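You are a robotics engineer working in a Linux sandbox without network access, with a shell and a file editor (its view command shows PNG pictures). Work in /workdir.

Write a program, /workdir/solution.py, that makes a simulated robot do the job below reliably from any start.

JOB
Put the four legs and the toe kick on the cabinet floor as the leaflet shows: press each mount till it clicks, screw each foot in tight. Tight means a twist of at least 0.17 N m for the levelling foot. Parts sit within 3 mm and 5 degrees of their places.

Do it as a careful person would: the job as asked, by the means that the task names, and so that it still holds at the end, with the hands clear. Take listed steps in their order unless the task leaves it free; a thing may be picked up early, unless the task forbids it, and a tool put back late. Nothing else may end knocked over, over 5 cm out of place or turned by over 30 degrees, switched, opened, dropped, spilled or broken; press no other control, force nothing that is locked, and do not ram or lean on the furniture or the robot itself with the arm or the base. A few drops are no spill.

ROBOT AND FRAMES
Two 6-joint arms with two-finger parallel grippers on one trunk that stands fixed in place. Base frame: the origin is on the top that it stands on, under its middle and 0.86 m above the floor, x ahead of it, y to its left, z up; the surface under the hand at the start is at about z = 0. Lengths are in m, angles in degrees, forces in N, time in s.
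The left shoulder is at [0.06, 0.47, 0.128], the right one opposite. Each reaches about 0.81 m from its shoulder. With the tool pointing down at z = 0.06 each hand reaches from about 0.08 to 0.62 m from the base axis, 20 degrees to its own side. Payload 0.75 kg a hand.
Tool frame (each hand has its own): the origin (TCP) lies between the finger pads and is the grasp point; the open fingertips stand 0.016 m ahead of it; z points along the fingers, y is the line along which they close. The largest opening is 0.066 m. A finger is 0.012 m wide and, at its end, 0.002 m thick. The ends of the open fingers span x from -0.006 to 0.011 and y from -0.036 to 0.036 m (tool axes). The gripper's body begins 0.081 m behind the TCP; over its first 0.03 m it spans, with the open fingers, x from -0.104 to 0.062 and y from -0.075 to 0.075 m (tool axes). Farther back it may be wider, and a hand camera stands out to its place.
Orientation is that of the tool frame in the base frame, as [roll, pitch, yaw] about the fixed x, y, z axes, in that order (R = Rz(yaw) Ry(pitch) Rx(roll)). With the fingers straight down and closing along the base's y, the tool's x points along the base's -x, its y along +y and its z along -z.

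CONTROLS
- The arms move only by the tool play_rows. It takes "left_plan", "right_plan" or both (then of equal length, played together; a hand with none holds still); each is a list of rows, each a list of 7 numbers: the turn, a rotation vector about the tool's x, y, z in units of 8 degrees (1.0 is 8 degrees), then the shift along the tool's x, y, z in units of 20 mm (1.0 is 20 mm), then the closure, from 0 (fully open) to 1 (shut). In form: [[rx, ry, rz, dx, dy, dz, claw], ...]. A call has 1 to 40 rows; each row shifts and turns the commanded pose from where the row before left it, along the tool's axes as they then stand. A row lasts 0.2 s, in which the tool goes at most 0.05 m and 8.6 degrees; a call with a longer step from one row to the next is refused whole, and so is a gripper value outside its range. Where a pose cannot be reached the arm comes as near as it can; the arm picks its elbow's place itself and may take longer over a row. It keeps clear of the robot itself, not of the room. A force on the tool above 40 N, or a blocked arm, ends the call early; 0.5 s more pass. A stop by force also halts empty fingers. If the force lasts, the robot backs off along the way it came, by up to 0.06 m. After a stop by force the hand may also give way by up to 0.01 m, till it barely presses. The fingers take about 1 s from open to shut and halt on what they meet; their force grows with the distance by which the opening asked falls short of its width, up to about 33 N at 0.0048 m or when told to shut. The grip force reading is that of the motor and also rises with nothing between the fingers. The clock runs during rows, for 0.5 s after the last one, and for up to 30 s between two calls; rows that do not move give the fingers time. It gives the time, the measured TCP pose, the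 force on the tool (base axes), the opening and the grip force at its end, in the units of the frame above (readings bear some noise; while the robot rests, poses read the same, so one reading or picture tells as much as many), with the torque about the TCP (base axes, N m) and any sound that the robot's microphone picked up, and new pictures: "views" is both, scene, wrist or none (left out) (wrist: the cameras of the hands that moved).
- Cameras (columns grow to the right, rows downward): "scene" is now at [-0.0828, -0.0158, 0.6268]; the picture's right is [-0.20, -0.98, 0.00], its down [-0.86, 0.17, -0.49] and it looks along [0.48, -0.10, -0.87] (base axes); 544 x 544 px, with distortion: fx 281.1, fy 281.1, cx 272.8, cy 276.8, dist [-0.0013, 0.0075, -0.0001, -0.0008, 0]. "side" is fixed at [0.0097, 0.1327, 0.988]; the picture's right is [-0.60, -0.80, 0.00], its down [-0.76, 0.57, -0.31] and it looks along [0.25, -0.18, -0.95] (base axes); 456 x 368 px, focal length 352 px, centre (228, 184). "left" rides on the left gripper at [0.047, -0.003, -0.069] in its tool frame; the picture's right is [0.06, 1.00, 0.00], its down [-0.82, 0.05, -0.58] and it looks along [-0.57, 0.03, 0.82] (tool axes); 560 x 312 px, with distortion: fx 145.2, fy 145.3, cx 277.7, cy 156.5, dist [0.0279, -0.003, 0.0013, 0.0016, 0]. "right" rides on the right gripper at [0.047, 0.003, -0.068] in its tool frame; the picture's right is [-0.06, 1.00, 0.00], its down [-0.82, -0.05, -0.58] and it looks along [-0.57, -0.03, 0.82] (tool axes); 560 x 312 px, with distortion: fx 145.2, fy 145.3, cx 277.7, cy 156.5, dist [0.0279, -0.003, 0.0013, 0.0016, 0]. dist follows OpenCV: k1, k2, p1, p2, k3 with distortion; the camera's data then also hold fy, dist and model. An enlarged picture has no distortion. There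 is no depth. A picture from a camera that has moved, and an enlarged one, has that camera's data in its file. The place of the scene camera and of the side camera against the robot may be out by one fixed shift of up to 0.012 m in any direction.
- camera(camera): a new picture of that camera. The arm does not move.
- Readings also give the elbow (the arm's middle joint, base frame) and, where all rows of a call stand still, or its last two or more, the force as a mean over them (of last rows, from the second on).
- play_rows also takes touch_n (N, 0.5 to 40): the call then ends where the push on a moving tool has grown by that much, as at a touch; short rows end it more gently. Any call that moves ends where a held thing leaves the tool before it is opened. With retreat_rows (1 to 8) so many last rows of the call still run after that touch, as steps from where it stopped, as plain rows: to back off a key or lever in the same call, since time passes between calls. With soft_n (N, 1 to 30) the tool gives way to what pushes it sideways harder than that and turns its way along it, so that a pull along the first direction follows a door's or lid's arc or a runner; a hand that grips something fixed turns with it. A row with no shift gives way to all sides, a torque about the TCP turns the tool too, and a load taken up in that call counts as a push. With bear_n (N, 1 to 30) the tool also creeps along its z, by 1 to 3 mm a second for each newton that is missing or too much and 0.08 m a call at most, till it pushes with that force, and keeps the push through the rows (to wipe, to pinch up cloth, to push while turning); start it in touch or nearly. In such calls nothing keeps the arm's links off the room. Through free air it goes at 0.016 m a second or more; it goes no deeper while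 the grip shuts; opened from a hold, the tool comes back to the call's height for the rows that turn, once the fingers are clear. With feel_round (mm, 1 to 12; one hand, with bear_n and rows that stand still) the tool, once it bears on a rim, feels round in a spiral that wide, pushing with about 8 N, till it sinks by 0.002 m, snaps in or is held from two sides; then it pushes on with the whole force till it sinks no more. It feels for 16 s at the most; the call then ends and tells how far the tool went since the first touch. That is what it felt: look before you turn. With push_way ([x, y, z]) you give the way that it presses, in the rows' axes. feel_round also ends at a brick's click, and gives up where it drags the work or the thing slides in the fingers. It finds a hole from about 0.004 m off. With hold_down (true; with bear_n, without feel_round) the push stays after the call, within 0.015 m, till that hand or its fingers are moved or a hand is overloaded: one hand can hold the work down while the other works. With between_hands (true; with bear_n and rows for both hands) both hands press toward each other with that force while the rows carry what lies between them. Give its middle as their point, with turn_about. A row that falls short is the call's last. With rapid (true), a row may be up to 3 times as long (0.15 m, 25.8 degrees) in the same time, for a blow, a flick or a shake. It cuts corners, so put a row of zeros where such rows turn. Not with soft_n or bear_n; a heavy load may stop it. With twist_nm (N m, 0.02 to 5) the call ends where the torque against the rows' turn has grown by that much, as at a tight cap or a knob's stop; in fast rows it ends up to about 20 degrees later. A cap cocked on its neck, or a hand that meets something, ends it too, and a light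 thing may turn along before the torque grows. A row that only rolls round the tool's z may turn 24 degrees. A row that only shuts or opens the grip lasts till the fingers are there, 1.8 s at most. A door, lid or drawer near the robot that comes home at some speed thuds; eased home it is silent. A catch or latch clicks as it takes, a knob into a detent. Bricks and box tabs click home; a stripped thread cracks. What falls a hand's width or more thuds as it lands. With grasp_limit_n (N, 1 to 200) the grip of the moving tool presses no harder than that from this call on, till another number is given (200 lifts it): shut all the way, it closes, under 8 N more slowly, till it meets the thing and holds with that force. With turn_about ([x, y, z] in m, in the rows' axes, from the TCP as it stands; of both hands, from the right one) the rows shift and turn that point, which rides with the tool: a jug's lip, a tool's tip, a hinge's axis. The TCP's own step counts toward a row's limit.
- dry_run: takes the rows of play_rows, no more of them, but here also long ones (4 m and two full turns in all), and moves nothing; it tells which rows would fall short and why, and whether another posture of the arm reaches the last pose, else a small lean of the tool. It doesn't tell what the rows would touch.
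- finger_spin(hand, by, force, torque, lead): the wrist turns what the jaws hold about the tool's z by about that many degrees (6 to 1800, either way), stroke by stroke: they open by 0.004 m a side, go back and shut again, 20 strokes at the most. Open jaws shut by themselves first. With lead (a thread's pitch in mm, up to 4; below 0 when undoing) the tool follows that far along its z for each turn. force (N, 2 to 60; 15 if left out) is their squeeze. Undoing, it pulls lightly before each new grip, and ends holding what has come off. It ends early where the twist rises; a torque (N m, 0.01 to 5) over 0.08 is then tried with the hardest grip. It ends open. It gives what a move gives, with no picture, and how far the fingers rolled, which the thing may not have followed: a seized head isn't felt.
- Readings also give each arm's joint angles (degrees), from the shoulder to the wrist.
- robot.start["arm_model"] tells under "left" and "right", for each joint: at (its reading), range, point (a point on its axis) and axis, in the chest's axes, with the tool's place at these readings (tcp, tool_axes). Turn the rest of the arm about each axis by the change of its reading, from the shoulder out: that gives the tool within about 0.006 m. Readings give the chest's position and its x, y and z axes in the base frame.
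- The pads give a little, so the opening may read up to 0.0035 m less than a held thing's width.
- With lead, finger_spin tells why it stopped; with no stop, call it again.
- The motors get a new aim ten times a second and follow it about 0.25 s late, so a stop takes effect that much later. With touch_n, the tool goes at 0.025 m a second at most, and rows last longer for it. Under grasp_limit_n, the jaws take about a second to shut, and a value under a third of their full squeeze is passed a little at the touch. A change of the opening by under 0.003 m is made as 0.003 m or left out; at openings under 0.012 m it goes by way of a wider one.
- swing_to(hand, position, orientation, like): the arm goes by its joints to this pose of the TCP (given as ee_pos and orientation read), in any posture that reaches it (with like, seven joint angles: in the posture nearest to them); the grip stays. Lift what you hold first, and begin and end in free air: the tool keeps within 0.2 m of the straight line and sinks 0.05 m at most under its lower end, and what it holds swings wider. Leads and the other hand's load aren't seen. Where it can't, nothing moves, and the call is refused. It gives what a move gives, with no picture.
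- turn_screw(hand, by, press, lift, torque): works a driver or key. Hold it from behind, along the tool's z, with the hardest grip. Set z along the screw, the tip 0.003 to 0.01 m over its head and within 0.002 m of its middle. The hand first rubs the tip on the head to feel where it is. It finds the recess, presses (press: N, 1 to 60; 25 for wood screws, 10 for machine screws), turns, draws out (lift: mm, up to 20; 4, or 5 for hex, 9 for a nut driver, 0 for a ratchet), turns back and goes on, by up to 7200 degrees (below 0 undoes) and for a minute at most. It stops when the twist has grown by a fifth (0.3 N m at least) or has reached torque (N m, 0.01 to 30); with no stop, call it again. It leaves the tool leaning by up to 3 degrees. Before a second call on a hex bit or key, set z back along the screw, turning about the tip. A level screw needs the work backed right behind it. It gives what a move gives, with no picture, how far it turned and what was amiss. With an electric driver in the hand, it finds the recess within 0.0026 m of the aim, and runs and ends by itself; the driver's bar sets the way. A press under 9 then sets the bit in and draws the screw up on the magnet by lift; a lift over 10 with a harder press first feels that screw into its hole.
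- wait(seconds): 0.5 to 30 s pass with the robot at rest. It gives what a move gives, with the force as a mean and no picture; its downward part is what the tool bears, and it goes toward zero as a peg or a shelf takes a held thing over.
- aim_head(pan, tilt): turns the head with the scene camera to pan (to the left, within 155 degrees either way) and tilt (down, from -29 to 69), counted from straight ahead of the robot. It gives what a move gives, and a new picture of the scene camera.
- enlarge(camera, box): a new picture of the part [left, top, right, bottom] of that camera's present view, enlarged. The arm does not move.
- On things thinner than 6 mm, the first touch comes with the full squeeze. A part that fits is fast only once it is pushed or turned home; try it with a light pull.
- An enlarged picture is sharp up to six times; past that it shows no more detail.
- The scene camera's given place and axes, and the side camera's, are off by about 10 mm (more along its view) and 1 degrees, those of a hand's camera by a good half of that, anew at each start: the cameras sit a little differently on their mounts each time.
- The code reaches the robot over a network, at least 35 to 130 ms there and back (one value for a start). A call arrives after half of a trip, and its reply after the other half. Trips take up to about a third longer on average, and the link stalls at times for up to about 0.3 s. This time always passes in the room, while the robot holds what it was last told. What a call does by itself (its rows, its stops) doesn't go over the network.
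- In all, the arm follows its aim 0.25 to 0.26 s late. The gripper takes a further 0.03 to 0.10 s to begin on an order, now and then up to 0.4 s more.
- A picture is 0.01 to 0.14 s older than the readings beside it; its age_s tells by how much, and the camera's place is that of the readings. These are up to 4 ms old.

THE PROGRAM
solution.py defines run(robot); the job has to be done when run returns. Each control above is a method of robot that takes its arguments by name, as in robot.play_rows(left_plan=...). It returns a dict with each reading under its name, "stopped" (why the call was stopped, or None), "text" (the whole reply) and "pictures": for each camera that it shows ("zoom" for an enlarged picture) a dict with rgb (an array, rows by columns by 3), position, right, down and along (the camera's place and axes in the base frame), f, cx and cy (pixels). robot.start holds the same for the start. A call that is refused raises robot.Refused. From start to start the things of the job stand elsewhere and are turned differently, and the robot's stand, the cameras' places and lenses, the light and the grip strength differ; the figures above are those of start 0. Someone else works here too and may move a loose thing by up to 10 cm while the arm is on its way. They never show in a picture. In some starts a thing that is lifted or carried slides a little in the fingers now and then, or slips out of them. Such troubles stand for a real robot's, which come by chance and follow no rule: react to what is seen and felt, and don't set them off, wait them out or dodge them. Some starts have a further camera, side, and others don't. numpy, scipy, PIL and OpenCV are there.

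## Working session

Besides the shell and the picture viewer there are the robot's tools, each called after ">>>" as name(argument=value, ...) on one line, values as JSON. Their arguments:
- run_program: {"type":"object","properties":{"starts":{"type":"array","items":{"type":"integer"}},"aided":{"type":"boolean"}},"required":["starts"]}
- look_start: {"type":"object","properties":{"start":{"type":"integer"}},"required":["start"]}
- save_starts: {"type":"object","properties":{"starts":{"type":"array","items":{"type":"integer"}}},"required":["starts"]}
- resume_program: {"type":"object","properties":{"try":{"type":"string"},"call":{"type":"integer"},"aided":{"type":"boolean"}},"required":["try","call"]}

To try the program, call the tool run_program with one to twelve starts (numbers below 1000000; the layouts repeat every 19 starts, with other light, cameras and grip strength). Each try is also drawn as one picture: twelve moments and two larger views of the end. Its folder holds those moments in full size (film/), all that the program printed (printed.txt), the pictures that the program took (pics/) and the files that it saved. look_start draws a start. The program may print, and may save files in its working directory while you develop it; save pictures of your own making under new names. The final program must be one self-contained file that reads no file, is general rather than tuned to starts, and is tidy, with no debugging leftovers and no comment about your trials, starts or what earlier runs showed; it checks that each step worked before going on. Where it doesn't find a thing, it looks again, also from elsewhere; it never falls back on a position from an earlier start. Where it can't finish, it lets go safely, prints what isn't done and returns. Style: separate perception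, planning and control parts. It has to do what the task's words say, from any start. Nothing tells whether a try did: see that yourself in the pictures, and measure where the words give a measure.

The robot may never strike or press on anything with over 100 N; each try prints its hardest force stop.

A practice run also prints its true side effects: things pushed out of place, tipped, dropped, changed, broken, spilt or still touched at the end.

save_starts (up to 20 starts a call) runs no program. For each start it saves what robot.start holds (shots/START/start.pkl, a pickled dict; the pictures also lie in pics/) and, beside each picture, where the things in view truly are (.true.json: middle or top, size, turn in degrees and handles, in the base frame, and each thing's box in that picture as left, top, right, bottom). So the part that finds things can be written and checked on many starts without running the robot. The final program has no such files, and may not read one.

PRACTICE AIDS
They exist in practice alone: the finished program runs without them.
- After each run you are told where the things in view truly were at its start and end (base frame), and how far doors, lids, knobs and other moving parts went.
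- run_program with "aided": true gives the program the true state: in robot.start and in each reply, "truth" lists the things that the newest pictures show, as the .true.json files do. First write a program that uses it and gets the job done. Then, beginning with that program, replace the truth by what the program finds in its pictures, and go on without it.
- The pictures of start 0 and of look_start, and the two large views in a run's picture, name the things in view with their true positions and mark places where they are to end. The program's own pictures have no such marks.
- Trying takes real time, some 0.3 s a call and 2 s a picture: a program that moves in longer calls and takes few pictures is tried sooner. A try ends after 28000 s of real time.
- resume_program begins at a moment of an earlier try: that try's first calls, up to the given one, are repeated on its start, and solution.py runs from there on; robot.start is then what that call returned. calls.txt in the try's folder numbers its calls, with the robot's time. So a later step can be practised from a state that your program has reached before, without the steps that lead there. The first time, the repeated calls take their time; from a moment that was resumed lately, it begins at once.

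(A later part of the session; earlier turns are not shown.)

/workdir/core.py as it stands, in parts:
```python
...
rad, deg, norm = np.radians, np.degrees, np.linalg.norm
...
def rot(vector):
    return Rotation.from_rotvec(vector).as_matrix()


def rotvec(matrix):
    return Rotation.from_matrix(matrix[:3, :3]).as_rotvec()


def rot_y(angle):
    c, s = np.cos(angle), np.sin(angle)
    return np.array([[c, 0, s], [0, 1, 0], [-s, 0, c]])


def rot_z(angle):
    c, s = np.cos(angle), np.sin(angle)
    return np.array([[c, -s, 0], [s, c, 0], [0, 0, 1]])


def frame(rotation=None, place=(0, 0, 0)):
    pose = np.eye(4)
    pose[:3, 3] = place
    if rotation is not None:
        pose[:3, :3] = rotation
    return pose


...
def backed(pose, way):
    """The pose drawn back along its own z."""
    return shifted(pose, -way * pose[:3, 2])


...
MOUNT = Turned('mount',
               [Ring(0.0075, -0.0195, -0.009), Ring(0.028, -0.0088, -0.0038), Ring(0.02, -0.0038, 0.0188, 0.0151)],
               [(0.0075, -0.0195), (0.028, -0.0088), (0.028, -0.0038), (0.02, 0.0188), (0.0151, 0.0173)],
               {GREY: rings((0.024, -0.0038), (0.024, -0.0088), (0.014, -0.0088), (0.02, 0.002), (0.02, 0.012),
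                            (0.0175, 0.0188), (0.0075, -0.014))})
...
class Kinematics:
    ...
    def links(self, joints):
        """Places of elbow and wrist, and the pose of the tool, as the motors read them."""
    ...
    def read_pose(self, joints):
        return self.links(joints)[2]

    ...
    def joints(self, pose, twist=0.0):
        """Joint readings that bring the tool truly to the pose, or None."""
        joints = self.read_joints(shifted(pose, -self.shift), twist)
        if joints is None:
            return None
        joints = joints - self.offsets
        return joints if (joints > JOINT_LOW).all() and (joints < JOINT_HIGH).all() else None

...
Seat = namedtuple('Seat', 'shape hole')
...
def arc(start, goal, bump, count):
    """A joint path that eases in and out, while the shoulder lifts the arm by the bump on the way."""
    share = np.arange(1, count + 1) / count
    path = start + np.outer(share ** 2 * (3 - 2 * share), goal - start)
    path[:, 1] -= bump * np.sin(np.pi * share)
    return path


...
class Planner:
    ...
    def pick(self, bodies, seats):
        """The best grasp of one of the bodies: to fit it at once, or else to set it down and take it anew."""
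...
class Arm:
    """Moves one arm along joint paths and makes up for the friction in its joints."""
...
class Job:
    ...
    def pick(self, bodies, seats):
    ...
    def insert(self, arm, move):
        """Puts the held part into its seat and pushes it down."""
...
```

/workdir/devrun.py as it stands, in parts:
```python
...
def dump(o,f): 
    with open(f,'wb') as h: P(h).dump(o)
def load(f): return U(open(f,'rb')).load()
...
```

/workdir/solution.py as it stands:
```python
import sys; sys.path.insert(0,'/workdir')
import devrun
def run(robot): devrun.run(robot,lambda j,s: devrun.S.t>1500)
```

```bash
cd /workdir; cat src/20_shapes*; cat src/10_geo*; cat lg.sh
```

```text
# ----------------------------------------------------------------------------
# Shapes of the things
# ----------------------------------------------------------------------------

MAT_Z, PANEL_Z = 0.014, 0.032
WHITE, BLUE, MAT, WOOD, DARK, GREY, PALE, BLACK = range(8)


class Ring:
    """A cylinder about the z axis, hollow where bore is not zero."""

    def __init__(self, radius, low, high, bore=0.0, centre=(0, 0)):
        self.radius, self.low, self.high, self.bore = radius, low, high, bore
        self.centre = np.array(centre, float)

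    def distance(self, points):
        radial = norm(points[..., :2] - self.centre, axis=-1)
        side = np.maximum(radial - self.radius, self.bore - radial if self.bore else -1)
        end = np.maximum(points[..., 2] - self.high, self.low - points[..., 2])
        return np.hypot(np.maximum(side, 0), np.maximum(end, 0)) + np.minimum(np.maximum(side, end), 0)

    def hides(self, points, eye, skin=0.0002):
        way, flat = eye - points, points[:, :2] - self.centre
        rise = np.where(abs(way[:, 2]) < 1e-9, 1e-9, way[:, 2])
        ends = (np.array([[self.low + skin], [self.high - skin]]) - points[:, 2]) / rise
        first, last = np.maximum(ends.min(0), 0), np.minimum(ends.max(0), 1)
        nearest = -(flat * way[:, :2]).sum(1) / ((way[:, :2] ** 2).sum(1) + 1e-12)
        radial = [norm(flat + t[:, None] * way[:, :2], axis=1)
                  for t in (np.clip(nearest, first, last), first, last)]
        return ((first < last) & (radial[0] < self.radius - skin)
                & (np.maximum(radial[1], radial[2]) > self.bore + skin))


class Block:
    """A convex solid: the points p with normals @ p <= limits."""

    def __init__(self, normals, limits):
        size = norm(np.array(normals, float), axis=1)
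        self.normals, self.limits = np.array(normals) / size[:, None], np.array(limits) / size

    @classmethod
    def box(cls, low, high):
        return cls(np.r_[np.eye(3), -np.eye(3)], np.r_[high, -np.array(low)])

    def distance(self, points):
        return (points @ self.normals.T - self.limits).max(-1)

    def hides(self, points, eye, skin=0.0002):
        rate = (eye - points) @ self.normals.T
        rate = np.where(abs(rate) < 1e-9, 1e-9, rate)
        crossing = (self.limits - skin - points @ self.normals.T) / rate
        return np.where(rate < 0, crossing, 0).max(1).clip(0) < np.where(rate > 0, crossing, 1).min(1).clip(None, 1)


class Shape:
    """A solid made of pieces, with lines that show as edges and coloured spots on its skin."""

    def __init__(self, name, pieces, lines=(), skin=None):
        self.name, self.pieces, self.lines, self.skin = name, pieces, list(lines), skin or {}
        self.points = np.concatenate([line[0] for line in self.lines] + list(self.skin.values()) + [np.empty((0, 3))])
        self.radius = norm(self.points, axis=1).max() if skin else np.inf

    def distance(self, points):
        return np.min([piece.distance(points) for piece in self.pieces], 0)

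    def hides(self, points, eye):
        return np.any([piece.hides(points, eye) for piece in self.pieces], 0)

    def contours(self, eye):
        """Further lines that depend on where the eye is."""
        return []

    def edges(self, eye):
        lines = self.lines + self.contours(eye)
        points, tangents = (np.concatenate([line[k] for line in lines]) for k in (0, 1))
        signs = np.concatenate([np.full(len(line[0]), line[2] if len(line) > 2 else 0) for line in lines])
        seen = ~self.hides(points, eye)
        return points[seen], tangents[seen], signs[seen]

    def spots(self, eye):
        """The spots of the skin that the eye sees, and their colours."""
        points = np.concatenate(list(self.skin.values()))
        colours = np.concatenate([np.full(len(spots), colour) for colour, spots in self.skin.items()])
        seen = ~self.hides(points, eye)
        return points[seen], colours[seen]

    def sketch(self, pose, eye):
        """An equivalent pose, and the edges and spots that show from afar."""
        eye = apply(inverse(pose), eye)
        return pose, self.edges(eye), self.spots(eye)


class Body:
    """A shape at a pose."""

    def __init__(self, shape, pose):
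        self.shape, self.pose = shape, pose

    @property
    def place(self):
        return self.pose[:3, 3]

    @property
    def axis(self):
        return self.pose[:3, 2]

    @property
    def points(self):
        return apply(self.pose, self.shape.points)

    def same(self, other):
        return self.shape is other.shape and norm(self.place - other.place) < 0.001

    def moved(self, motion):
        return Body(self.shape, motion @ self.pose)

    def distance(self, points):
        return self.shape.distance(apply(inverse(self.pose), points))

    def hides(self, points, eye):
        back = inverse(self.pose)
        return self.shape.hides(apply(back, points), apply(back, eye))


def hidden(points, eye, bodies):
    return np.any([body.hides(points, eye) for body in bodies] + [np.zeros(len(points), bool)], 0)


def outline(half_x, half_y, z, count, centre=(0, 0)):
    """The four sides of a level rectangle, anticlockwise from the one at +y."""
    corners = np.c_[centre + np.array([[1, 1], [-1, 1], [-1, -1], [1, -1]]) * [half_x, half_y], np.full(4, z)]
    return [segment(a, b, count) for a, b in zip(corners, np.roll(corners, -1, 0))]


def rings(*sizes):
    """Points on level circles, given as radius and height."""
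    return np.concatenate([circle(r, z, int(4 + 500 * r), start=100 * z, end=100 * z + 2 * np.pi)[0] for r, z in sizes])


def lattice(xs, ys, zs):
    return np.stack(np.meshgrid(xs, ys, zs, indexing='ij'), -1).reshape(-1, 3)


class Panel(Shape):
    """The cabinet floor: origin in the middle of its top, y toward the blue stripe."""

    HALF = np.array([0.14, 0.12])
    STRIPE = (0.094, 0.110)
    HOLES = np.array([[0.1, 0.045, 0], [-0.1, 0.045, 0], [0.1, -0.08, 0], [-0.1, -0.08, 0]])

    def __init__(self):
        lines = [(*segment([0.135, self.STRIPE[1], 0], [-0.135, self.STRIPE[1], 0], 30), 1),
                 (*segment([-0.135, self.STRIPE[0], 0], [0.135, self.STRIPE[0], 0], 30), 1)]
        lines += [(*circle(0.008, 0, 20, hole[:2]), 1) for hole in self.HOLES]
        super().__init__('panel', [Block.box([*-self.HALF, -0.018], [*self.HALF, 0])], lines)
        self.sides = outline(*self.HALF, 0, 40)

    def contours(self, eye):
        """The outline of the top; a long side that faces the eye is as white as the top."""
        return [(points, tangents, -1) for k, (points, tangents) in enumerate(self.sides)
                if k % 2 or (eye - points[0]) @ np.cross(tangents[0], UP) < 0]

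    def plan(self, x, y):
        """What speaks for each colour at these places of the panel's plane."""
        beyond = np.maximum(abs(x) - self.HALF[0], abs(y) - self.HALF[1])
        stripe = (beyond < 0) & (y > self.STRIPE[0]) & (y < self.STRIPE[1])
        return {WHITE: 1.0 * (beyond < 0) - stripe - (beyond > 0) * (beyond < 0.03), BLUE: 3.0 * stripe}


class Board(Shape):
    """The kit board: origin in the middle of its mat, x toward the leaflet."""

    HALF = np.array([0.17, 0.3])
    RIM = 0.006
    HOLDERS = ((-0.132, 0.197, 0.012), (-0.078, 0.258, 0.012), (0.084, 0.197, 0.022), (0.138, 0.258, 0.022))

    def __init__(self):
        x, y = self.HALF
        pieces = [Block.box([-x, -y, -MAT_Z], [x, y, 0])]
        lines = [(*side, 1) for side in outline(x - 0.003, y - self.RIM, 0, 50)]
        for side in (-1, 1):
            middle = side * (y - self.RIM / 2)
            pieces.append(Block.box([-x, middle - self.RIM / 2, 0], [x, middle + self.RIM / 2, 0.022]))
            for along, across, height in self.HOLDERS:
                place = np.array([along, side * across, 0])
                pieces.append(Block.box(place - [0.017, 0.017, 0], place + [0.017, 0.017, height]))
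                lines += outline(0.017, 0.017, height, 5, place[:2])
        super().__init__('board', pieces, lines)

    def plan(self, x, y):
        beyond = np.maximum(abs(x) - self.HALF[0], abs(y) - self.HALF[1])
        return {MAT: 1.0 * (beyond < 0) - (beyond > 0) * (beyond < 0.03), WOOD: -0.5 * (beyond < -0.01)}


class Kick(Shape):
    """The toe kick: origin at half height between the clips' middles, y toward its board."""

    FACE, BACK, half = 0.031, 0.043, 0.04
    CLIP = (0.0025, 0.0165)

    def __init__(self):
        face, back, top = self.FACE, self.BACK, self.half
        pieces, lines, dark = [Block.box([-0.14, face, -top], [0.14, back, top])], [], []
        for y in (face, back):
            lines += [segment([-0.138, y, z], [0.138, y, z], 36) for z in (-top, top)]
            lines += [segment([x, y, -0.038], [x, y, 0.038], 10) for x in (-0.14, 0.14)]
        lines += [segment([x, face, top], [x, back, top], 4) for x in (-0.14, 0.14)]
        for x in (-0.1, 0.1):
            pieces += [Ring(0.0192, *self.CLIP, 0.0156, (x, 0)),
                       Block.box([x - 0.007, 0.018, self.CLIP[0]], [x + 0.007, face, self.CLIP[1]]),
                       Block.box([x - 0.018, face - 0.0035, -0.002], [x + 0.018, face, 0.021])]
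            lines += [circle(r, z, 20, (x, 0), -0.7, np.pi + 0.7) for r in (0.0156, 0.0192) for z in self.CLIP]
            lines += [segment([x - 0.016, y, z], [x + 0.016, y, z], 8) for y, z in ((face, 0.021), (face - 0.0035, -0.002))]
            lines += [segment([x + u, face - 0.002, 0], [x + u, face - 0.002, 0.019], 6) for u in (-0.018, 0.018)]
            dark.append(lattice(x + np.array([-0.012, 0, 0.012]), [face - 0.0035], [0.004, 0.018]))
        pale = np.r_[lattice([-0.13, -0.06, 0, 0.06, 0.13], [face, back], [-0.025, 0.01, 0.032]),
                     lattice([-0.11, -0.09, 0.09, 0.11], [back], [0, 0.008, 0.016])]
        white = lattice(np.linspace(-0.13, 0.13, 9), [(face + back) / 2], [top])
        super().__init__('toe kick', pieces, lines, {DARK: np.concatenate(dark), PALE: pale, WHITE: white})


class Turned(Shape):
    """A round part, with its origin in its middle and z up as it is to be fitted."""

    def __init__(self, name, pieces, rims, skin, marks=()):
        super().__init__(name, pieces, [circle(r, z, int(12 + 1600 * r)) for r, z in rims] + list(marks), skin)
        self.half = max(piece.high for piece in pieces)
        self.sketches = [(self.edges(eye), self.spots(eye))
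                         for eye in (0.7 * rot_y(a)[:, 2] for a in rad(np.arange(0, 181, 5)))]

    def sketch(self, pose, eye):
        eye = apply(inverse(pose), eye)
        return pose @ frame(rot_z(np.arctan2(eye[1], eye[0]))), *self.sketches[round(angle_between(eye, UP) / 5)]

    def contours(self, eye):
        lines, facing, away = [], np.arctan2(eye[1], eye[0]), norm(eye[:2])
        for piece in self.pieces:
            if away > 1.05 * piece.radius:
                for turn in (-1, 1):
                    a = facing + turn * np.arccos(piece.radius / away)
                    x, y = piece.radius * np.cos(a), piece.radius * np.sin(a)
                    count = int(2 + 400 * (piece.high - piece.low))
                    lines.append(segment([x, y, piece.low + 0.001], [x, y, piece.high - 0.001], count))
        return lines


PANEL, BOARD, KICK = Panel(), Board(), Kick()
MOUNT = Turned('mount',
               [Ring(0.0075, -0.0195, -0.009), Ring(0.028, -0.0088, -0.0038), Ring(0.02, -0.0038, 0.0188, 0.0151)],
               [(0.0075, -0.0195), (0.028, -0.0088), (0.028, -0.0038), (0.02, 0.0188), (0.0151, 0.0173)],
               {GREY: rings((0.024, -0.0038), (0.024, -0.0088), (0.014, -0.0088), (0.02, 0.002), (0.02, 0.012),
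                            (0.0175, 0.0188), (0.0075, -0.014))})
TUBE = Turned('tube', [Ring(0.0148, -0.0393, 0.038), Ring(0.0148, 0.036, 0.0393, 0.0101)],
              [(0.0148, -0.0393), (0.0148, 0.0393)],
              {DARK: rings(*((0.0148, z) for z in np.linspace(-0.032, 0.032, 6)), (0.004, 0.039), (0.004, -0.039))},
              [(*circle(0.01, 0.039, 56), 1)])
FOOT = Turned('foot', [Ring(0.009, -0.016, 0.002), Ring(0.0252, 0.002, 0.0147)],
              [(0.009, -0.016), (0.0252, 0.002), (0.0252, 0.0147), (0.0211, 0.016)],
              {DARK: rings((0.0252, 0.007), (0.0252, 0.011), (0.02, 0.002), (0.013, 0.002), (0.009, -0.006)),
               GREY: rings((0.017, 0.016), (0.009, 0.016))})
NEIGHBOURS = Shape('leaflet and door beside the board',
                   [Block([[-1, 0, 0.727], [0, 1, 0], [0, -1, 0], [0, 0, 1], [1, 0, 0]],
                          [-0.207, 0.25, 0.24, 0.255, 0.42]),
                    Block.box([-0.16, 0.358, -MAT_Z], [0.14, 0.83, 0.005])])
ROOM = Shape('table and mast', [Block([UP], [0]), Ring(0.045, 0, 0.02, centre=(0.03, 0)),
                                Ring(0.022, 0, 0.15, centre=(0.02, 0)), Ring(0.035, 0.15, 0.7, centre=(-0.01, 0))])

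# How many there are, the width where they are gripped, the height of their origin over the panel
# when they are home, how far above that they enter, and the tilts in which they can be set down.
Fitting = namedtuple('Fitting', 'count width seat travel rests')
FITTINGS = {MOUNT: Fitting(4, 0.04, 0.009, 0.0105, (0, 27, 110)),
            TUBE: Fitting(4, 0.0296, 0.0462, 0.021, (0,)),
            KICK: Fitting(1, 0.012, 0.04, 0.043, (0,)),
            FOOT: Fitting(4, 0.0504, 0.082, 0.0195, (0, 50))}
# The gripper's widest opening, and how far its fingertips and the middles of its pads lie ahead of the tool's origin.
FULL_GAP, FINGERTIP, PAD = 0.066, 0.016, 0.011


def hand_points(gap):
    """Points on the skin of the gripper, in its tool frame."""
    points = []
    for back in (0, 0.008, 0.017, 0.028, 0.042, 0.06, 0.08):
        half, inner, outer = min(0.006 + 0.36 * back, 0.028), 0.075 * back, min(0.002 + 0.42 * back, 0.03)
        across = gap / 2 + np.array([inner, outer])
        points.append(lattice(0.0025 + np.array([-half, 0, half]), np.r_[across, -across], [FINGERTIP - back]))
    points.append(lattice([-0.035, 0, 0.035], np.linspace(-0.075, 0.075, 7), [-0.081, -0.111]))
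    points.append(lattice([0.035, 0.062], [-0.02, 0, 0.02], [-0.066, -0.092]))
    points += [lattice([x], [-0.022, 0, 0.022], [z]) for x, z in
               ((-0.104, -0.094), (-0.082, -0.103), (-0.06, -0.11), (-0.113, -0.117), (-0.073, -0.136))]
    points += [circle(0.04, z, 8)[0] for z in (-0.14, -0.185, -0.23)]
    return np.concatenate(points)


def gripper(gap):
    """The gripper as something that blocks the view."""
    limits = [0.017, -gap / 2 - 0.0002, gap / 2 + 0.01, 0.0153, 0.0103, 0.06]
    fingers = [Block([[0, 0, 1], [0, -s, -0.075], [0, s, 0.42], [1, 0, 0.36], [-1, 0, 0.36], [0, 0, -1]], limits)
               for s in (1, -1)]
    return Shape('gripper', fingers + [Block.box([-0.035, -0.075, -0.115], [0.035, 0.075, -0.081]),
                                       Block.box([-0.11, -0.022, -0.135], [-0.035, 0.022, -0.094]),
                                       Ring(0.04, -0.24, -0.115)])


"""Fits four legs and the toe kick to the cabinet floor, as the leaflet shows."""
from collections import namedtuple

import cv2
import numpy as np
from scipy.optimize import least_squares
from scipy.spatial.transform import Rotation

# ----------------------------------------------------------------------------
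# Geometry
# ----------------------------------------------------------------------------

rad, deg, norm = np.radians, np.degrees, np.linalg.norm
UP = np.array([0.0, 0.0, 1.0])


def rot(vector):
    return Rotation.from_rotvec(vector).as_matrix()


def rotvec(matrix):
    return Rotation.from_matrix(matrix[:3, :3]).as_rotvec()


def rot_y(angle):
    c, s = np.cos(angle), np.sin(angle)
    return np.array([[c, 0, s], [0, 1, 0], [-s, 0, c]])


def rot_z(angle):
    c, s = np.cos(angle), np.sin(angle)
    return np.array([[c, -s, 0], [s, c, 0], [0, 0, 1]])


def frame(rotation=None, place=(0, 0, 0)):
    pose = np.eye(4)
    pose[:3, 3] = place
    if rotation is not None:
        pose[:3, :3] = rotation
    return pose


FLIP = frame(rot_y(np.pi))


def inverse(pose):
    return frame(pose[:3, :3].T, -pose[:3, :3].T @ pose[:3, 3])


def apply(pose, points):
    return np.asarray(points) @ pose[:3, :3].T + pose[:3, 3]


def unit(vector):
    return vector / (norm(vector, axis=-1, keepdims=True) + 1e-12)


def shifted(pose, offset):
    return frame(pose[:3, :3], pose[:3, 3] + offset)


def raised(pose, height):
    return shifted(pose, height * UP)


def backed(pose, way):
    """The pose drawn back along its own z."""
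    return shifted(pose, -way * pose[:3, 2])


def twisted(pose, twist):
    """The pose shifted by twist[:3] and turned about its own origin by twist[3:]."""
    return frame(rot(twist[3:]) @ pose[:3, :3], pose[:3, 3] + twist[:3])


def difference(pose, other):
    """The twist that takes other to pose."""
    return np.r_[pose[:3, 3] - other[:3, 3], rotvec(pose[:3, :3] @ other[:3, :3].T)]


def aligning(axis, target):
    """The smallest rotation that takes one direction into another."""
    normal = np.cross(axis, target)
    if norm(normal) < 1e-9:
        normal = np.cross(axis, [1.0, 0.3, 0.0]) * 1e-9
    return rot(normal / norm(normal) * np.arctan2(norm(np.cross(axis, target)), axis @ target))


def angle_between(a, b):
    return deg(np.arccos(np.clip(unit(a) @ unit(b), -1, 1)))


def tilt_of(pose):
    return angle_between(pose[:3, 2], UP)


def yaw_of(pose):
    return np.arctan2(pose[1, 0], pose[0, 0])


def uprighted(pose):
    return frame(aligning(pose[:3, 2], UP) @ pose[:3, :3], pose[:3, 3])


def levelled(pose, z):
    return frame(rot_z(yaw_of(pose)), [*pose[:2, 3], z])


def circle(radius, z, count, centre=(0, 0), start=0.0, end=2 * np.pi):
    """Points and tangents of a level circle or arc."""
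    a = start + (np.arange(count) + 0.5) * (end - start) / count
    points = np.c_[centre[0] + radius * np.cos(a), centre[1] + radius * np.sin(a), np.full(count, z)]
    return points, np.c_[-np.sin(a), np.cos(a), np.zeros(count)]


def segment(a, b, count):
    """Points and tangents of a straight line."""
    a, b = np.array(a, float), np.array(b, float)
    share = (np.arange(count) + 0.5) / count
    return a + share[:, None] * (b - a), np.tile(unit(b - a), (count, 1))


# lg.sh run from to [all]  : log lines between call numbers
awk -v a=$2 -v b=$3 '$1>=a && $1<=b' runs/$1/log.txt | if [ -z "$4" ]; then grep -v '  \. [lr] '; else cat; fi | sed 's/  */ /g; s/ cpu 0\.[0-9]//' | cut -c1-${W:-200}
```

```bash
cd /workdir; sed -n 30,112p src/60_planning.py; cat src/30_kin*
```

```text
def spins(shape):
    return SPINS[:1] if shape is KICK else SPINS


def clearance(points, obstacles, enough=0.03):
    """The least distance from each set of points (last but one axis) to the obstacles."""
    flat = points.reshape(-1, 3)
    room = np.full(len(flat), enough)
    for body in obstacles:
        near = ((flat - body.place) ** 2).sum(1) < (body.shape.radius + enough) ** 2
        if near.any():
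            room[near] = np.minimum(room[near], body.distance(flat[near]))
    return room.reshape(points.shape[:-1]).min(-1)


def carried(poses, points):
    """The points as they lie with each of the poses."""
    poses = np.asarray(poses)
    return points @ np.swapaxes(poses[..., :3, :3], -1, -2) + poses[..., None, :3, 3]


def arc(start, goal, bump, count):
    """A joint path that eases in and out, while the shoulder lifts the arm by the bump on the way."""
    share = np.arange(1, count + 1) / count
    path = start + np.outer(share ** 2 * (3 - 2 * share), goal - start)
    path[:, 1] -= bump * np.sin(np.pi * share)
    return path


def pointing_down(place, yaw=0.0):
    return frame(rot_z(yaw) @ rot_y(np.pi), place)


class Planner:
    """Chooses arms, grasps, paths and places from what is known about the table."""

    def __init__(self, table, arms):
        self.table, self.arms = table, arms

    def strain(self, side, pose):
        """How awkward a pose is for an arm; infinite if it cannot take it."""
        joints = self.arms[side].model.joints(pose)
        if joints is None:
            return np.inf
        _, _, elbow, twist, bend, roll = abs(deg(joints))
        if elbow < 25 or twist > 80 or deg(joints[4]) < 14 or bend > 120 or roll > 166:
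            return np.inf
        return (max(0, 55 - elbow) / 40 + max(0, 30 - bend) / 20 + max(0, roll - 130) / 80 + (twist / 70) ** 2
                + 0.08 * abs(joints - self.arms[side].joints).sum())

    def reach(self, side, place):
        model = self.arms[side].model
        return norm((place - model.shoulder - model.shift)[..., :2], axis=-1)

    def best_pose(self, side, poses, width, rise, obstacles, steepest=62):
        """The best of the tool poses at which to grip or let go of a thing of that width.

        The hand has to get there along its fingers, and straight down from the height rise."""
        poses = np.array([pose for pose in poses if tilt_of(pose) > 180 - steepest])
        costs = np.array([self.strain(side, pose) + 0.8 * ((180 - tilt_of(pose)) / 45) ** 2 for pose in poses])
        if not np.isfinite(costs).any():
            return Move()
        poses, costs = poses[np.isfinite(costs)], costs[np.isfinite(costs)]
        ways = [[pose, backed(pose, 0.015), backed(pose, 0.035), raised(pose, rise / 2), raised(pose, rise)]
                for pose in poses]
        costs += [0.5 * max(self.strain(side, way[2]), self.strain(side, way[4])) for way in ways]
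        moves = []
        for spare, extra in ((0.022, 0), (0.011, 0.8)):
            opening = min(width + spare, FULL_GAP)
            room = clearance(carried(ways, hand_points(opening)), obstacles).min(1)
            totals = costs + extra + np.where(room < 0.002, np.inf, 3 * (1 - np.minimum(room / 0.016, 1)) ** 2)
            moves.append(Move(totals.min(), side, poses[totals.argmin()], opening))
            if room[totals.argmin()] > 0.008:
                break
        return cheapest(moves)

    def seat_for(self, side, held, seats):
        """The best way to put a held part into one of the seats."""
        fitting, obstacles, back = FITTINGS[held.shape], self.table.everything, inverse(held.pose)
        return cheapest(self.best_pose(side, [self.table.target(seat) @ spin @ back for spin in spins(held.shape)],
                                       fitting.width, fitting.travel + 0.014, obstacles, 54)._replace(aim=seat)
                        for seat in seats)
# ----------------------------------------------------------------------------
# Kinematics
# ----------------------------------------------------------------------------

SIDES = {'left': -1, 'right': 1}
ELBOW_OFFSET, UPPER_ARM, FOREARM, HAND = 0.05955, 0.3, 0.3, 0.1997
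JOINT_LOW = rad([-170, -100, 16, -170, -100, -171])
JOINT_HIGH = rad([170, 68, 170, 170, 123, 171])


class Kinematics:
    """One arm, as its motors read it and, once calibrated, as it truly stands."""

    def __init__(self, side):
        self.shoulder = np.array([0.06, -0.47 * SIDES[side], 0.128])
        self.offsets = np.zeros(6)
        self.shift = np.zeros(3)
        self.camera = self.given_camera = None

    def links(self, joints):
        """Places of elbow and wrist, and the pose of the tool, as the motors read them."""
        upper = rot_z(joints[0]) @ rot_y(joints[1])
        fore = upper @ rot_y(joints[2])
        hand = fore @ rot_z(joints[3]) @ rot_y(joints[4]) @ rot_z(joints[5])
        elbow = self.shoulder + upper @ [ELBOW_OFFSET, 0, UPPER_ARM]
        wrist = elbow + FOREARM * fore[:, 2]
        return elbow, wrist, frame(hand, wrist + HAND * hand[:, 2])

    def read_pose(self, joints):
        return self.links(joints)[2]

    def read_joints(self, pose, twist=0.0):
        """Joints for a pose as read, with the forearm's twist as near to the given one as can be."""
        wrist = pose[:3, 3] - HAND * pose[:3, 2] - self.shoulder
        upper, bend = np.hypot(ELBOW_OFFSET, UPPER_ARM), np.arctan2(ELBOW_OFFSET, UPPER_ARM)
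        cosine = (wrist @ wrist - upper ** 2 - FOREARM ** 2) / (2 * upper * FOREARM)
        if abs(cosine) > 1:
            return None
        elbow = np.arccos(cosine)
        waist = np.arctan2(wrist[1], wrist[0])
        shoulder = (np.arctan2(np.hypot(wrist[0], wrist[1]), wrist[2]) - bend
                    - np.arctan2(FOREARM * np.sin(elbow), upper + FOREARM * cosine))
        rest = (rot_z(waist) @ rot_y(shoulder + elbow + bend)).T @ pose[:3, :3]
        flip = 1 if rest[0, 2] * np.cos(twist) + rest[1, 2] * np.sin(twist) >= 0 else -1
        return np.array([waist, shoulder, elbow + bend, np.arctan2(flip * rest[1, 2], flip * rest[0, 2]),
                         flip * np.arccos(np.clip(rest[2, 2], -1, 1)),
                         np.arctan2(flip * rest[2, 1], -flip * rest[2, 0])])

    def pose(self, joints):
        return shifted(self.read_pose(joints + self.offsets), self.shift)

    def joints(self, pose, twist=0.0):
        """Joint readings that bring the tool truly to the pose, or None."""
        joints = self.read_joints(shifted(pose, -self.shift), twist)
        if joints is None:
            return None
        joints = joints - self.offsets
        return joints if (joints > JOINT_LOW).all() and (joints < JOINT_HIGH).all() else None

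    def calibrate(self, sightings):
        """Fits joint offsets and camera mount to pairs of joints and true camera poses.

        Returns each sighting's miss in metres."""
        spread = np.r_[[0.02] * 3, [0.05] * 3, [0.008] * 3, [0.012] * 3, 0.012, 0.012, 0.002]

        def misses(x):
            mount = twisted(self.given_camera, x[6:12])
            return np.array([difference(shifted(self.read_pose(q + x[:6]), x[12:]) @ mount, seen)
                             for q, seen in sightings]) * [1, 1, 1, 0.2, 0.2, 0.2]

        best = least_squares(lambda x: np.r_[misses(x).ravel() / 0.0004, x / spread],
                             np.zeros(15), loss='soft_l1', x_scale=spread).x
        miss = norm(misses(best), axis=1)
        self.offsets, self.shift, self.camera = best[:6], best[12:], twisted(self.given_camera, best[6:12])
        return miss
```

```bash
cd /workdir; sh lg.sh 029_start13 140 215 all | head -110
```

```text
 140 200.0 LOC in_hand mount share 0.93/103 at [215.1 110.3 67.5] tilt 0.3 d [-0. 0. -0.] 0.0° TRUE [211. 112. 67.] tilt 0 yaw 68.0 err [ 4.1 -1.7 0.5]
 140 200.0 approach [215. 108. 73.9]/0°/150 [0.0, 0.0, 0.012] 2 0.0006 
 141 201.1 . l 2 [214.4 108.3 78.7] 0.5° q6 -40 F [0.9 0.8 3.7] tz -0.09 gap 38.5 
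 142 202.2 . l 2 [213.9 107.1 74.1] 0.3° q6 -40 F [-0.5 -0.9 3.2] tz 0.04 gap 38.5 
 143 203.2 . l 2 [215.6 109. 72.3] 0.3° q6 -39 F [ 2.4 -7. -0.8] tz 0.06 gap 38.5 
 144 204.2 . l 2 [215.7 109.1 72.6] 0.2° q6 -39 F [-0.2 2.6 -3.5] tz -0.03 gap 38.5 
 145 205.2 . l 2 [215.7 108.2 72.9] 0.1° q6 -39 F [-1.7 5.5 -0.9] tz 0.06 gap 38.5 
 146 206.2 . l 2 [215.5 107.9 73. ] 0.1° q6 -39 F [-2.1 5.7 -0.8] tz 0.04 gap 38.5 
 146 206.2 press [215. 108. 59.4]/0°/150 27 None 
 147 207.2 . l 2 [213.4 109.4 70.2] 0.6° q6 -40 F [ 0.9 -0.7 3.5] tz -0.08 gap 38.5 
 148 208.2 . l 2 [214.1 108.8 68. ] 0.4° q6 -39 F [0.8 1.1 3.8] tz -0.04 gap 38.5 
 149 209.2 . l 2 [214.6 108.1 65.7] 0.5° q6 -40 F [ 0.7 -0.3 2.2] tz -0.06 gap 38.5 
 150 210.2 . l 2 [214.6 107.9 63.4] 0.5° q6 -39 F [1.3 0. 3.1] tz -0.03 gap 38.5 
 151 211.2 . l 2 [214.6 108. 61.3] 0.4° q6 -39 F [-0.2 -1.7 3.3] tz -0.02 gap 38.5 
 152 212.3 . l 2 [214.6 107.9 60.1] 0.3° q6 -40 F [ 0.7 -2.3 5.6] tz -0.04 gap 38.5 
 153 213.3 . l 2 [214.8 107.8 59.7] 0.3° q6 -40 F [ 1.9 -0.8 13.6] tz -0.04 gap 38.5 
 154 214.4 . l 2 [214.6 108.1 59.4] 0.0° q6 -39 F [ 0.7 0. 14.4] tz -0.07 gap 38.5 
 155 215.4 . l 2 [214.6 108.2 59.4] 0.1° q6 -40 F [ 1.1 0.4 18.4] tz -0.06 gap 38.5 
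 156 216.4 . l 2 [214.6 108.2 59.2] 0.1° q6 -40 F [ 0.5 1.9 20.5] tz -0.07 gap 38.5 
 157 217.4 . l 2 [215.1 108. 58.5] 0.2° q6 -40 F [ 0.2 2.2 23.8] tz 0.0 gap 38.5 snap
 157 217.4 relax 
 158 218.4 . l 2 [214.9 107.9 58.7] 0.3° q6 -40 F [ 1.1 -2.2 -2.9] tz -0.09 gap 38.5 
 159 218.4 LOC in_hand mount share 0.95/106 at [214.7 108.1 41.2] tilt 0.2 d [-0. -0. 0.6] 0.2° TRUE [211. 110. 41.] tilt 0 yaw 68.0 err [ 3.7 -1.9 0.2]
 159 218.4 let_go left 0.062 
 159 218.4 relax 
 160 219.6 . l 2 [214.9 107.9 58.7] 0.3° q6 -40 F [ 1. -1.9 -2.5] tz -0.02 gap 38.5 
 160 219.6 grip 0.062 
 161 220.6 . l 1 [216.1 108.8 58.4] 0.7° q6 -40 F [ 2.6 -1.8 -2. ] tz -0.04 gap 61.6 
 161 220.6 withdraw left [-0.0, -0.0, 0.055] 
 162 222.6 . l 7 [215.1 109.3 114. ] 0.8° q6 -40 F [ 0.4 1.8 -4.4] tz -0.05 gap 61.6 
 162 222.6 check_seat left mount3 
 163 222.6 LOC at_panel panel share 0.94/111 at [294.8 8.9 31.5] tilt 0.1 d [-0.5 0.2 -0.5] 0.1° TRUE [291. 10. 23.] tilt 0 yaw -90.0 err [ 3.8 -1.1 -0.5]
 164 222.6 LOC at_placed mount share 0.89/120 at [214.4 108.4 40.5] tilt 0.3 d [ 0. -0.2 -0.1] 0.3° TRUE [211. 110. 41.] tilt 0 yaw 68.0 err [ 3.4 -1.6 -0.5]
 164 222.6 == STEP mount home 3 placed 3
 164 222.6 pick [mount@[186. 325. 25.]/42°] [mount1] 
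 164 222.6 plan pick Move(2.1 left [186.2 335.7 43. ]/22°/-94 62 [mount@[186. 325. 25.]/42° mount@[ 3. 0. 20.]/159°]) cpu 1.0
 165 229.1 . l 22 [186.8 363.6 119.1] 23.7° q6 -90 F [ 3.9 -2. 1.1] tz -0.07 gap 61.6 
 166 229.1 LOC at_loose mount share 0.92/116 at [185.6 326.8 24.6] tilt 38.3 d [-0.1 2. -0.8] 4.5° TRUE [183. 329. 24.] tilt 38 yaw 137.0 err [ 2.6 -2.2 0.6]
 166 229.1 plan pick Move(2.0 left [185.3 336.5 42.9]/18°/-93 62 [mount@[186. 327. 25.]/38° mount@[ 3. 0. 20.]/159°]) cpu 1.0
 167 231.9 . l 5 [183.3 349.7 73.8] 17.8° q6 -104 F [1.4 1.1 3.5] tz -0.06 gap 61.6 
 168 231.9 LOC at_loose mount share 0.93/108 at [185.4 327.8 24.3] tilt 38.1 d [-0.2 1. -0.3] 0.2° TRUE [183. 329. 24.] tilt 38 yaw 137.0 err [ 2.4 -1.2 0.3]
 168 231.9 close_in left [185.1 337.5 42.6]/18°/-93 
 168 231.9 approach [185.1 337.5 42.6]/18°/-93 [-0.001, 0.011, 0.033] 3 0.001 
 169 233.2 . l 3 [184.2 344.5 65. ] 18.3° q6 -105 F [1.7 1.5 3.9] tz -0.15 gap 61.6 
 170 234.5 . l 3 [184.6 341.1 54.1] 18.6° q6 -103 F [0.6 1.3 4.4] tz 0.0 gap 61.6 
 171 235.5 . l 3 [185. 340.5 51.3] 18.6° q6 -103 F [0.1 0.5 3.8] tz -0.03 gap 61.6 left hand out of reach, approached as far as the arm can
 171 235.5 !! TROUBLE the hand met something on its way
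 171 235.5 !! TROUBLE the hand met something on its way
 171 235.5 back_off 
 171 235.5 relax 
 172 236.5 . l 2 [184.8 340.6 51.1] 18.6° q6 -103 F [0.6 0.8 3.5] tz -0.01 gap 61.6 
 172 236.5 withdraw left [-0.001, 0.016, 0.047] 
 173 238.3 . l 6 [180.5 356.7 96. ] 18.4° q6 -104 F [-0.8 -2.2 -4.3] tz 0.15 gap 61.6 
 173 238.3 take_stock mount 
 174 243.3 . l 22 [244. 419.2 277.7] 1.6° q6 1 F [-4.2 0.3 -4.4] tz 0.09 gap 61.6 
 183 244.4 SEAT mount@[215. -92. 40.]/0° share 0.92 colour 0.99 sight 1.00 
 183 244.4 SEAT mount@[340. -91. 40.]/0° share 0.92 colour 0.99 sight 1.00 
 183 244.4 SEAT mount@[214. 108. 41.]/0° share 0.91 colour 0.98 sight 1.00 
 183 244.4 SEARCH cpu 4.7 panel [294.6 8.1 32. ]/179°/-89 TRUE [291. 10. 23.] tilt 0 yaw -90.0 err [ 3.6 -1.9 0. ]
 183 244.4 tube@[402. 271. 53.]/0° q 0.83 TRUE [400. 273. 54.] tilt 0 yaw -108.0 err [ 2.4 -1.6 -0.7]
 183 244.4 tube@[ 362. -194. 53.]/0° q 0.82 TRUE [ 357. -193. 54.] tilt 0 yaw -73.0 err [ 5.1 -1.3 -0.7]
 183 244.4 toe kick@[476. 17. 55.]/1° q 0.80 TRUE [459. 19. 54.] tilt 0 yaw 89.0 err [ 2.1 -1.4 0.9]
 183 244.4 foot@[496. 212. 30.]/0° q 0.78 TRUE [494. 213. 30.] tilt 0 yaw -75.0 err [ 1.9 -1.4 0.1]
 183 244.4 tube@[364. 196. 53.]/0° q 0.77 TRUE [361. 198. 54.] tilt 0 yaw -88.0 err [ 2.9 -1.8 -0.7]
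 183 244.4 mount@[186. 327. 25.]/39° q 0.66 TRUE [183. 329. 24.] tilt 38 yaw 137.0 err [ 2.8 -1.8 0.7]
 183 244.4 foot@[ 426. -189. 30.]/1° q 0.65 TRUE [ 419. -187. 32.] tilt 0 yaw -90.0 err [ 6.6 -1.6 -1.8]
 183 244.4 tube@[ 123. -256. 16.]/91° q 0.62 TRUE [ 119. -254. 15.] tilt 90 yaw 95.0 err [ 3.6 -1.9 0.8]
 183 244.4 foot@[ 447. -272. 30.]/0° q 0.42 TRUE [ 444. -271. 31.] tilt 5 yaw 20.0 err [ 2.7 -1.5 -0.9]
 183 244.4 foot@[422. 205. 31.]/8° q 0.38 TRUE [419. 207. 32.] tilt 0 yaw -90.0 err [ 2.8 -1.7 -0.8]
 183 244.4 == STEP mount home 3 placed 3
 183 244.4 pick [mount@[186. 327. 25.]/39°] [mount1] 
 183 244.4 plan pick Move(1.9 left [185.8 337.4 42.8]/20°/85 62 [mount@[186. 327. 25.]/39° mount@[-3. 0. 20.]/159°])
 184 257.7 . l 18 [185.4 364.7 120. ] 20.5° q6 83 F [ 3. -1.5 3.3] tz 0.02 gap 61.6 
 185 257.7 LOC at_loose mount share 0.94/126 at [185.7 326.4 24.1] tilt 38.0 d [-0.1 -0.8 -0.6] 2.3° TRUE [183. 329. 24.] tilt 38 yaw 137.0 err [ 2.7 -2.6 0.1]
 185 257.7 plan pick Move(1.8 left [185.3 336. 42.5]/18°/85 62 [mount@[186. 326. 24.]/37° mount@[-3. 0. 20.]/159°])
 186 260.0 . l 5 [183.1 348.7 73.4] 17.6° q6 76 F [1.1 1.6 3.3] tz -0.12 gap 61.6 
 187 260.0 LOC at_loose mount share 0.93/124 at [185.4 326.8 24.1] tilt 37.8 d [-0.3 0.4 -0. ] 0.2° TRUE [183. 329. 24.] tilt 38 yaw 137.0 err [ 2.4 -2.2 0.1]
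 187 260.0 close_in left [185. 336.4 42.5]/18°/85 
 187 260.0 approach [185. 336.4 42.5]/18°/85 [-0.001, 0.011, 0.033] 3 0.001 
 188 261.4 . l 3 [183.5 342. 64.6] 18.2° q6 74 F [ 0.9 -0.4 4.9] tz -0.01 gap 61.6 
 189 262.6 . l 3 [185.7 339.9 53.9] 18.0° q6 75 F [0.1 0.6 3.4] tz 0.0 gap 61.6 
 190 263.4 . l 3 [185.5 340. 53.8] 18.0° q6 75 F [1.5 0.9 3. ] tz 0.01 gap 61.6 left hand out of reach, approached as far as the arm can
 190 263.4 !! TROUBLE the hand met something on its way
 190 263.4 !! TROUBLE the hand met something on its way
 190 263.4 back_off 
 190 263.4 relax 
 191 264.4 . l 2 [185.8 339.6 53.2] 18.0° q6 75 F [0.9 0.4 3. ] tz -0.04 gap 61.6 
 191 264.4 withdraw left [-0.002, 0.015, 0.048] 
 192 266.2 . l 6 [180.9 356. 99. ] 17.7° q6 76 F [-0.5 -2.4 -3.7] tz 0.16 gap 61.6 
 192 266.2 take_stock mount 
 193 270.2 . l 17 [245.5 418.4 277.1] 1.3° q6 0 F [-3.7 0.8 -4.5] tz -0.12 gap 61.6 
 202 271.4 SEAT mount@[215. -92. 40.]/0° share 0.92 colour 0.99 sight 1.00 
 202 271.4 SEAT mount@[340. -91. 40.]/0° share 0.92 colour 0.99 sight 1.00 
 202 271.4 SEAT mount@[214. 108. 41.]/0° share 0.91 colour 0.98 sight 1.00 
 202 271.4 SEARCH cpu 5.7 panel [294.6 8.1 32. ]/179°/-89 TRUE [291. 10. 23.] tilt 0 yaw -90.0 err [ 3.6 -1.9 0. ]
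 202 271.4 tube@[402. 271. 53.]/0° q 0.83 TRUE [400. 273. 54.] tilt 0 yaw -108.0 err [ 2.4 -1.6 -0.7]
 202 271.4 tube@[ 362. -194. 53.]/0° q 0.81 TRUE [ 357. -193. 54.] tilt 0 yaw -73.0 err [ 5.1 -1.4 -0.7]
 202 271.4 toe kick@[476. 17. 55.]/1° q 0.81 TRUE [459. 19. 54.] tilt 0 yaw 89.0 err [ 2.1 -1.4 0.9]
 202 271.4 foot@[496. 212. 30.]/0° q 0.79 TRUE [494. 213. 30.] tilt 0 yaw -75.0 err [ 2. -1.4 0.1]
 202 271.4 mount@[186. 327. 24.]/36° q 0.76 TRUE [183. 329. 24.] tilt 38 yaw 137.0 err [ 2.9 -2.1 -0.1]
 202 271.4 tube@[364. 196. 53.]/0° q 0.74 TRUE [361. 198. 54.] tilt 0 yaw -88.0 err [ 2.9 -1.7 -0.7]
 202 271.4 foot@[ 426. -189. 30.]/1° q 0.69 TRUE [ 419. -187. 32.] tilt 0 yaw -90.0 err [ 6.6 -1.7 -1.8]
 202 271.4 tube@[ 123. -256. 16.]/91° q 0.64 TRUE [ 119. -254. 15.] tilt 90 yaw 95.0 err [ 3.6 -2. 0.7]
 202 271.4 foot@[ 447. -273. 30.]/0° q 0.43 TRUE [ 444. -271. 31.] tilt 5 yaw 20.0 err [ 2.8 -1.7 -0.9]
 202 271.4 foot@[422. 205. 31.]/8° q 0.36 TRUE [419. 207. 32.] tilt 0 yaw -90.0 err [ 2.8 -1.7 -0.8]
 202 271.4 == STEP mount home 3 placed 3
 202 271.4 pick [mount@[186. 327. 24.]/36°] [mount1] 
 202 271.4 plan pick Move(1.8 left [185.4 336.2 42.4]/17°/85 62 [mount@[186. 327. 24.]/36° mount@[-3. 0. 20.]/159°])
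 203 285.8 . l 16 [182.1 359.2 120.9] 17.6° q6 73 F [ 1.7 -0.8 2.6] tz 0.04 gap 61.6 
 204 285.8 LOC at_loose mount share 0.92/122 at [185.5 326.6 23.7] tilt 37.9 d [-0.5 -0.3 -0.2] 1.0° TRUE [183. 329. 24.] tilt 38 yaw 137.0 err [ 2.5 -2.4 -0.3]
```

```bash
cd /workdir; export OMP_NUM_THREADS=1; sed -n 170,173p runs/029_start13/calls.txt | cut -c1-400; grep -h "out of reach" runs/0*/log.txt | awk '{print}' | cut -c1-110 | head -20; python - <<'E'
import pickle
from core import *
import devrun
D=devrun.load('runs/029_start13/ck/0164.pkl'); job=D['job']
s=pickle.load(open('shots/13/start.pkl','rb'))
for j in s['arm_model']['left']['joints'] if 'joints' in s['arm_model']['left'] else [s['arm_model']['left']]: print(j)
m=job.planner.pick([b for b in job.table.loose if b.shape is MOUNT],[Seat(MOUNT,1)])
a=job.arms['left']
for w in (0.035,0.02,0.012,0.009,0): 
    q=a.model.joints(backed(m.pose,w)); print(w,deg(q).round(1), [x.round(3) for x in a.model.links(q)[:2]])
E
```

```text
170 234.5 s play_rows
171 235.5 s play_rows
172 236.5 s play_rows
173 238.3 s play_rows
 171  235.5         . l 3 [185.  340.5  51.3] 18.6° q6 -103 F [0.1 0.5 3.8] tz -0.03 gap 61.6   left hand out 
 190  263.4         . l 3 [185.5 340.   53.8] 18.0° q6 75 F [1.5 0.9 3. ] tz 0.01 gap 61.6   left hand out of 
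 209  291.5         . l 3 [185.5 339.1  52.1] 18.1° q6 76 F [0.9 1.9 4.1] tz -0.02 gap 61.6   left hand out of
 228  317.4         . l 3 [185.9 339.4  52.9] 18.4° q6 76 F [0.3 0.6 3.4] tz -0.04 gap 61.6   left hand out of
 247  344.2         . l 3 [184.9 341.3  53.7] 18.2° q6 76 F [0.6 1.1 2.9] tz -0.01 gap 61.6   left hand out of
 266  369.9         . l 3 [184.9 339.5  52.7] 18.0° q6 76 F [0.9 1.1 4.9] tz 0.01 gap 61.6   left hand out of 
 285  398.6         . l 3 [185.5 339.6  52.3] 18.3° q6 76 F [1.4 0.6 4.2] tz -0.02 gap 61.6   left hand out of
 304  425.5         . l 3 [185.8 339.   51.5] 18.0° q6 75 F [0.9 1.8 4.5] tz -0.11 gap 61.6   left hand out of
 323  450.2         . l 3 [185.8 339.   51.8] 18.0° q6 75 F [0.3 0.9 3.4] tz -0.08 gap 61.6   left hand out of
{'at': [51.39, 13.87, 0.0, 72.18, 0.05, 95.2, 51.08], 'range': [[-175.0, 175.0], [-104.0, 70.0], [0.0, 0.0], [2.0, 178.0], [-175.0, 175.0], [-105.0, 126.0], [-175.0, 175.0]], 'point': [[0.06, 0.47, -0.048], [0.06, 0.47, 0.0], [0.06, 0.47, 0.0], [0.1409, 0.3686, 0.277], [0.2654, 0.2127, 0.2908], [0.3277, 0.1348, 0.2977], [0.3262, 0.1365, 0.193]], 'axis': [[0.0, 0.0, -1.0], [0.7814, 0.624, 0.0], [0.0, 0.0, 0.0], [0.7814, 0.624, 0.0], [-0.6225, 0.7796, -0.0689], [0.7815, 0.6239, -0.0008], [0.0143, -0.0165, 0.9998]], 'slides': [False, False, False, False, False, False, False], 'tcp': [0.3249, 0.1381, 0.098], 'tool_axes': [[-0.9999, 0.0046, 0.0135], [0.0048, 0.9999, 0.0164], [-0.0135, 0.0165, -0.9998]]}
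0.035 [-18.  -36.1 155.2 -26.6  57.  -93. ] [array([-0.1,  0.5,  0.4]), array([0.2, 0.4, 0.3])]
0.02 [-20.3 -33.2 156.8 -28.   52.1 -92.8] [array([-0. ,  0.5,  0.4]), array([0.2, 0.4, 0.2])]
0.012 [-21.5 -31.6 157.6 -28.9  49.4 -92.5] [array([-0. ,  0.5,  0.4]), array([0.2, 0.4, 0.2])]
0.009 [-22.  -30.9 157.9 -29.2  48.4 -92.3] [array([-0. ,  0.5,  0.4]), array([0.2, 0.4, 0.2])]
0 [-23.3 -28.8 158.7 -30.5  45.4 -91.6] [array([-0. ,  0.5,  0.4]), array([0.2, 0.4, 0.2])]
```

```bash
cd /workdir; cp solution.py solution_dev.py; cat solution_dev.py; cat > solution.py <<'E'
import sys; sys.path.insert(0,'/workdir')
from core import *
import pickle
def run(robot):
    arm=Arm(robot,'right'); out=[]
    m=arm.model
    for z in (0.025,0.06):
      for lean,side in ((-30,0),(0,0),(20,0),(40,0),(0,30),(25,30)):
        for roll in (0,90,170):
            az=rad(45)
            R=rot_z(az)@rot_y(-rad(lean))@rot([rad(side),0,0])@rot_y(np.pi)@rot_z(rad(roll))
            poses=[frame(R,m.shoulder*[1,1,0]+[r*np.cos(az),r*np.sin(az),z]) for r in np.arange(0.36,0.06,-0.01)]
            q0=m.joints(poses[0])
            if q0 is None: continue
            path=[m.read_pose(q) for q in arc(arm.joints,q0,0,8)][:-1]+poses
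            rows=[];last=arm.read_pose
            for p in path:
                rows.append([float(x) for x in (*deg(rotvec(last[:3,:3].T@p[:3,:3]))/8,*(last[:3,:3].T@(p[:3,3]-last[:3,3]))/0.02,0)]); last=p
            try: r=robot.dry_run(right_plan=rows); t=r['text']
            except robot.Refused as e: t='REF '+str(e)
            out.append((z,lean,side,roll,t,path))
    pickle.dump(out,open('dry.pkl','wb'))
E
```

```text
import sys; sys.path.insert(0,'/workdir')
import devrun
def run(robot): devrun.run(robot,lambda j,s: devrun.S.t>1500)
```

>>> run_program(starts=[0], aided=true)

```text
start 0: the program ran to its end; ended at 2 s after 36 calls; force stops 0; side effects: none; picture: runs/030_start0/film.png
truly, at the start (base frame, m): cabinet floor panel middle [0.291, -0.09, 0.023], turned -90.0 degrees; leg tube middle [0.36, 0.101, 0.054], turned 120.0 degrees; leg tube middle [0.28, -0.284, 0.054], turned -117.0 degrees; leg tube middle [0.258, 0.117, 0.054], turned -136.0 degrees; leg tube middle [0.341, -0.283, 0.054], turned -33.0 degrees; toe kick middle [0.463, -0.09, 0.054], turned -90.0 degrees; leg mount middle [0.15, 0.121, 0.027], turned -136.0 degrees; levelling foot middle [0.419, 0.107, 0.032], turned -90.0 degrees; leg mount middle [0.203, -0.287, 0.035], turned -90.0 degrees; levelling foot middle [0.419, -0.287, 0.032], turned -90.0 degrees; leg mount middle [0.277, 0.193, 0.036], turned -88.0 degrees; levelling foot middle [0.409, 0.187, 0.03], turned 35.0 degrees; leg mount middle [0.205, -0.364, 0.034], turned 117.0 degrees; levelling foot middle [0.473, -0.348, 0.032], turned -90.0 degrees; plinth legs kit board middle [0.335, -0.09, 0.018], turned -90.0 degrees; plinth legs leaflet middle [0.623, -0.094, 0.133], turned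 -92.0 degrees
truly, at the end (base frame, m): cabinet floor panel middle [0.291, -0.09, 0.023], turned -90.0 degrees; leg tube middle [0.36, 0.101, 0.054], turned 120.0 degrees; leg tube middle [0.28, -0.284, 0.054], turned -117.0 degrees; leg tube middle [0.258, 0.117, 0.054], turned -136.0 degrees; leg tube middle [0.341, -0.283, 0.054], turned -33.0 degrees; toe kick middle [0.463, -0.09, 0.054], turned -90.0 degrees; leg mount middle [0.15, 0.121, 0.027], turned -136.0 degrees; levelling foot middle [0.419, 0.107, 0.032], turned -90.0 degrees; leg mount middle [0.203, -0.287, 0.035], turned -90.0 degrees; levelling foot middle [0.419, -0.287, 0.032], turned -90.0 degrees; leg mount middle [0.277, 0.193, 0.036], turned -88.0 degrees; levelling foot middle [0.409, 0.187, 0.03], turned 35.0 degrees; leg mount middle [0.205, -0.364, 0.034], turned 117.0 degrees; levelling foot middle [0.473, -0.348, 0.032], turned -90.0 degrees; plinth legs kit board middle [0.335, -0.09, 0.018], turned -90.0 degrees; plinth legs leaflet middle [0.623, -0.094, 0.133], turned -92.0 degrees
```

```bash
cd /workdir; cp solution_dev.py solution.py; python - <<'E'
import pickle
D=pickle.load(open('runs/030_start0/dry.pkl','rb'))
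print(D[0][4]); print(D[4][4])
E
```

```text
right hand would fall short: row 33, 34, 35, 36, 37 (row 33: the arm would meet the robot's body; short by 0.009 m and 0.0 degrees; no clear posture reaches the last pose from here)
right hand would fall short: row 27, 28, 29, 30, 31, 32, 33, 34, 35, 36, 37 (row 27: the arm would meet the robot's body; short by 0.003 m and 0.0 degrees; no clear posture reaches the last pose from here)
```

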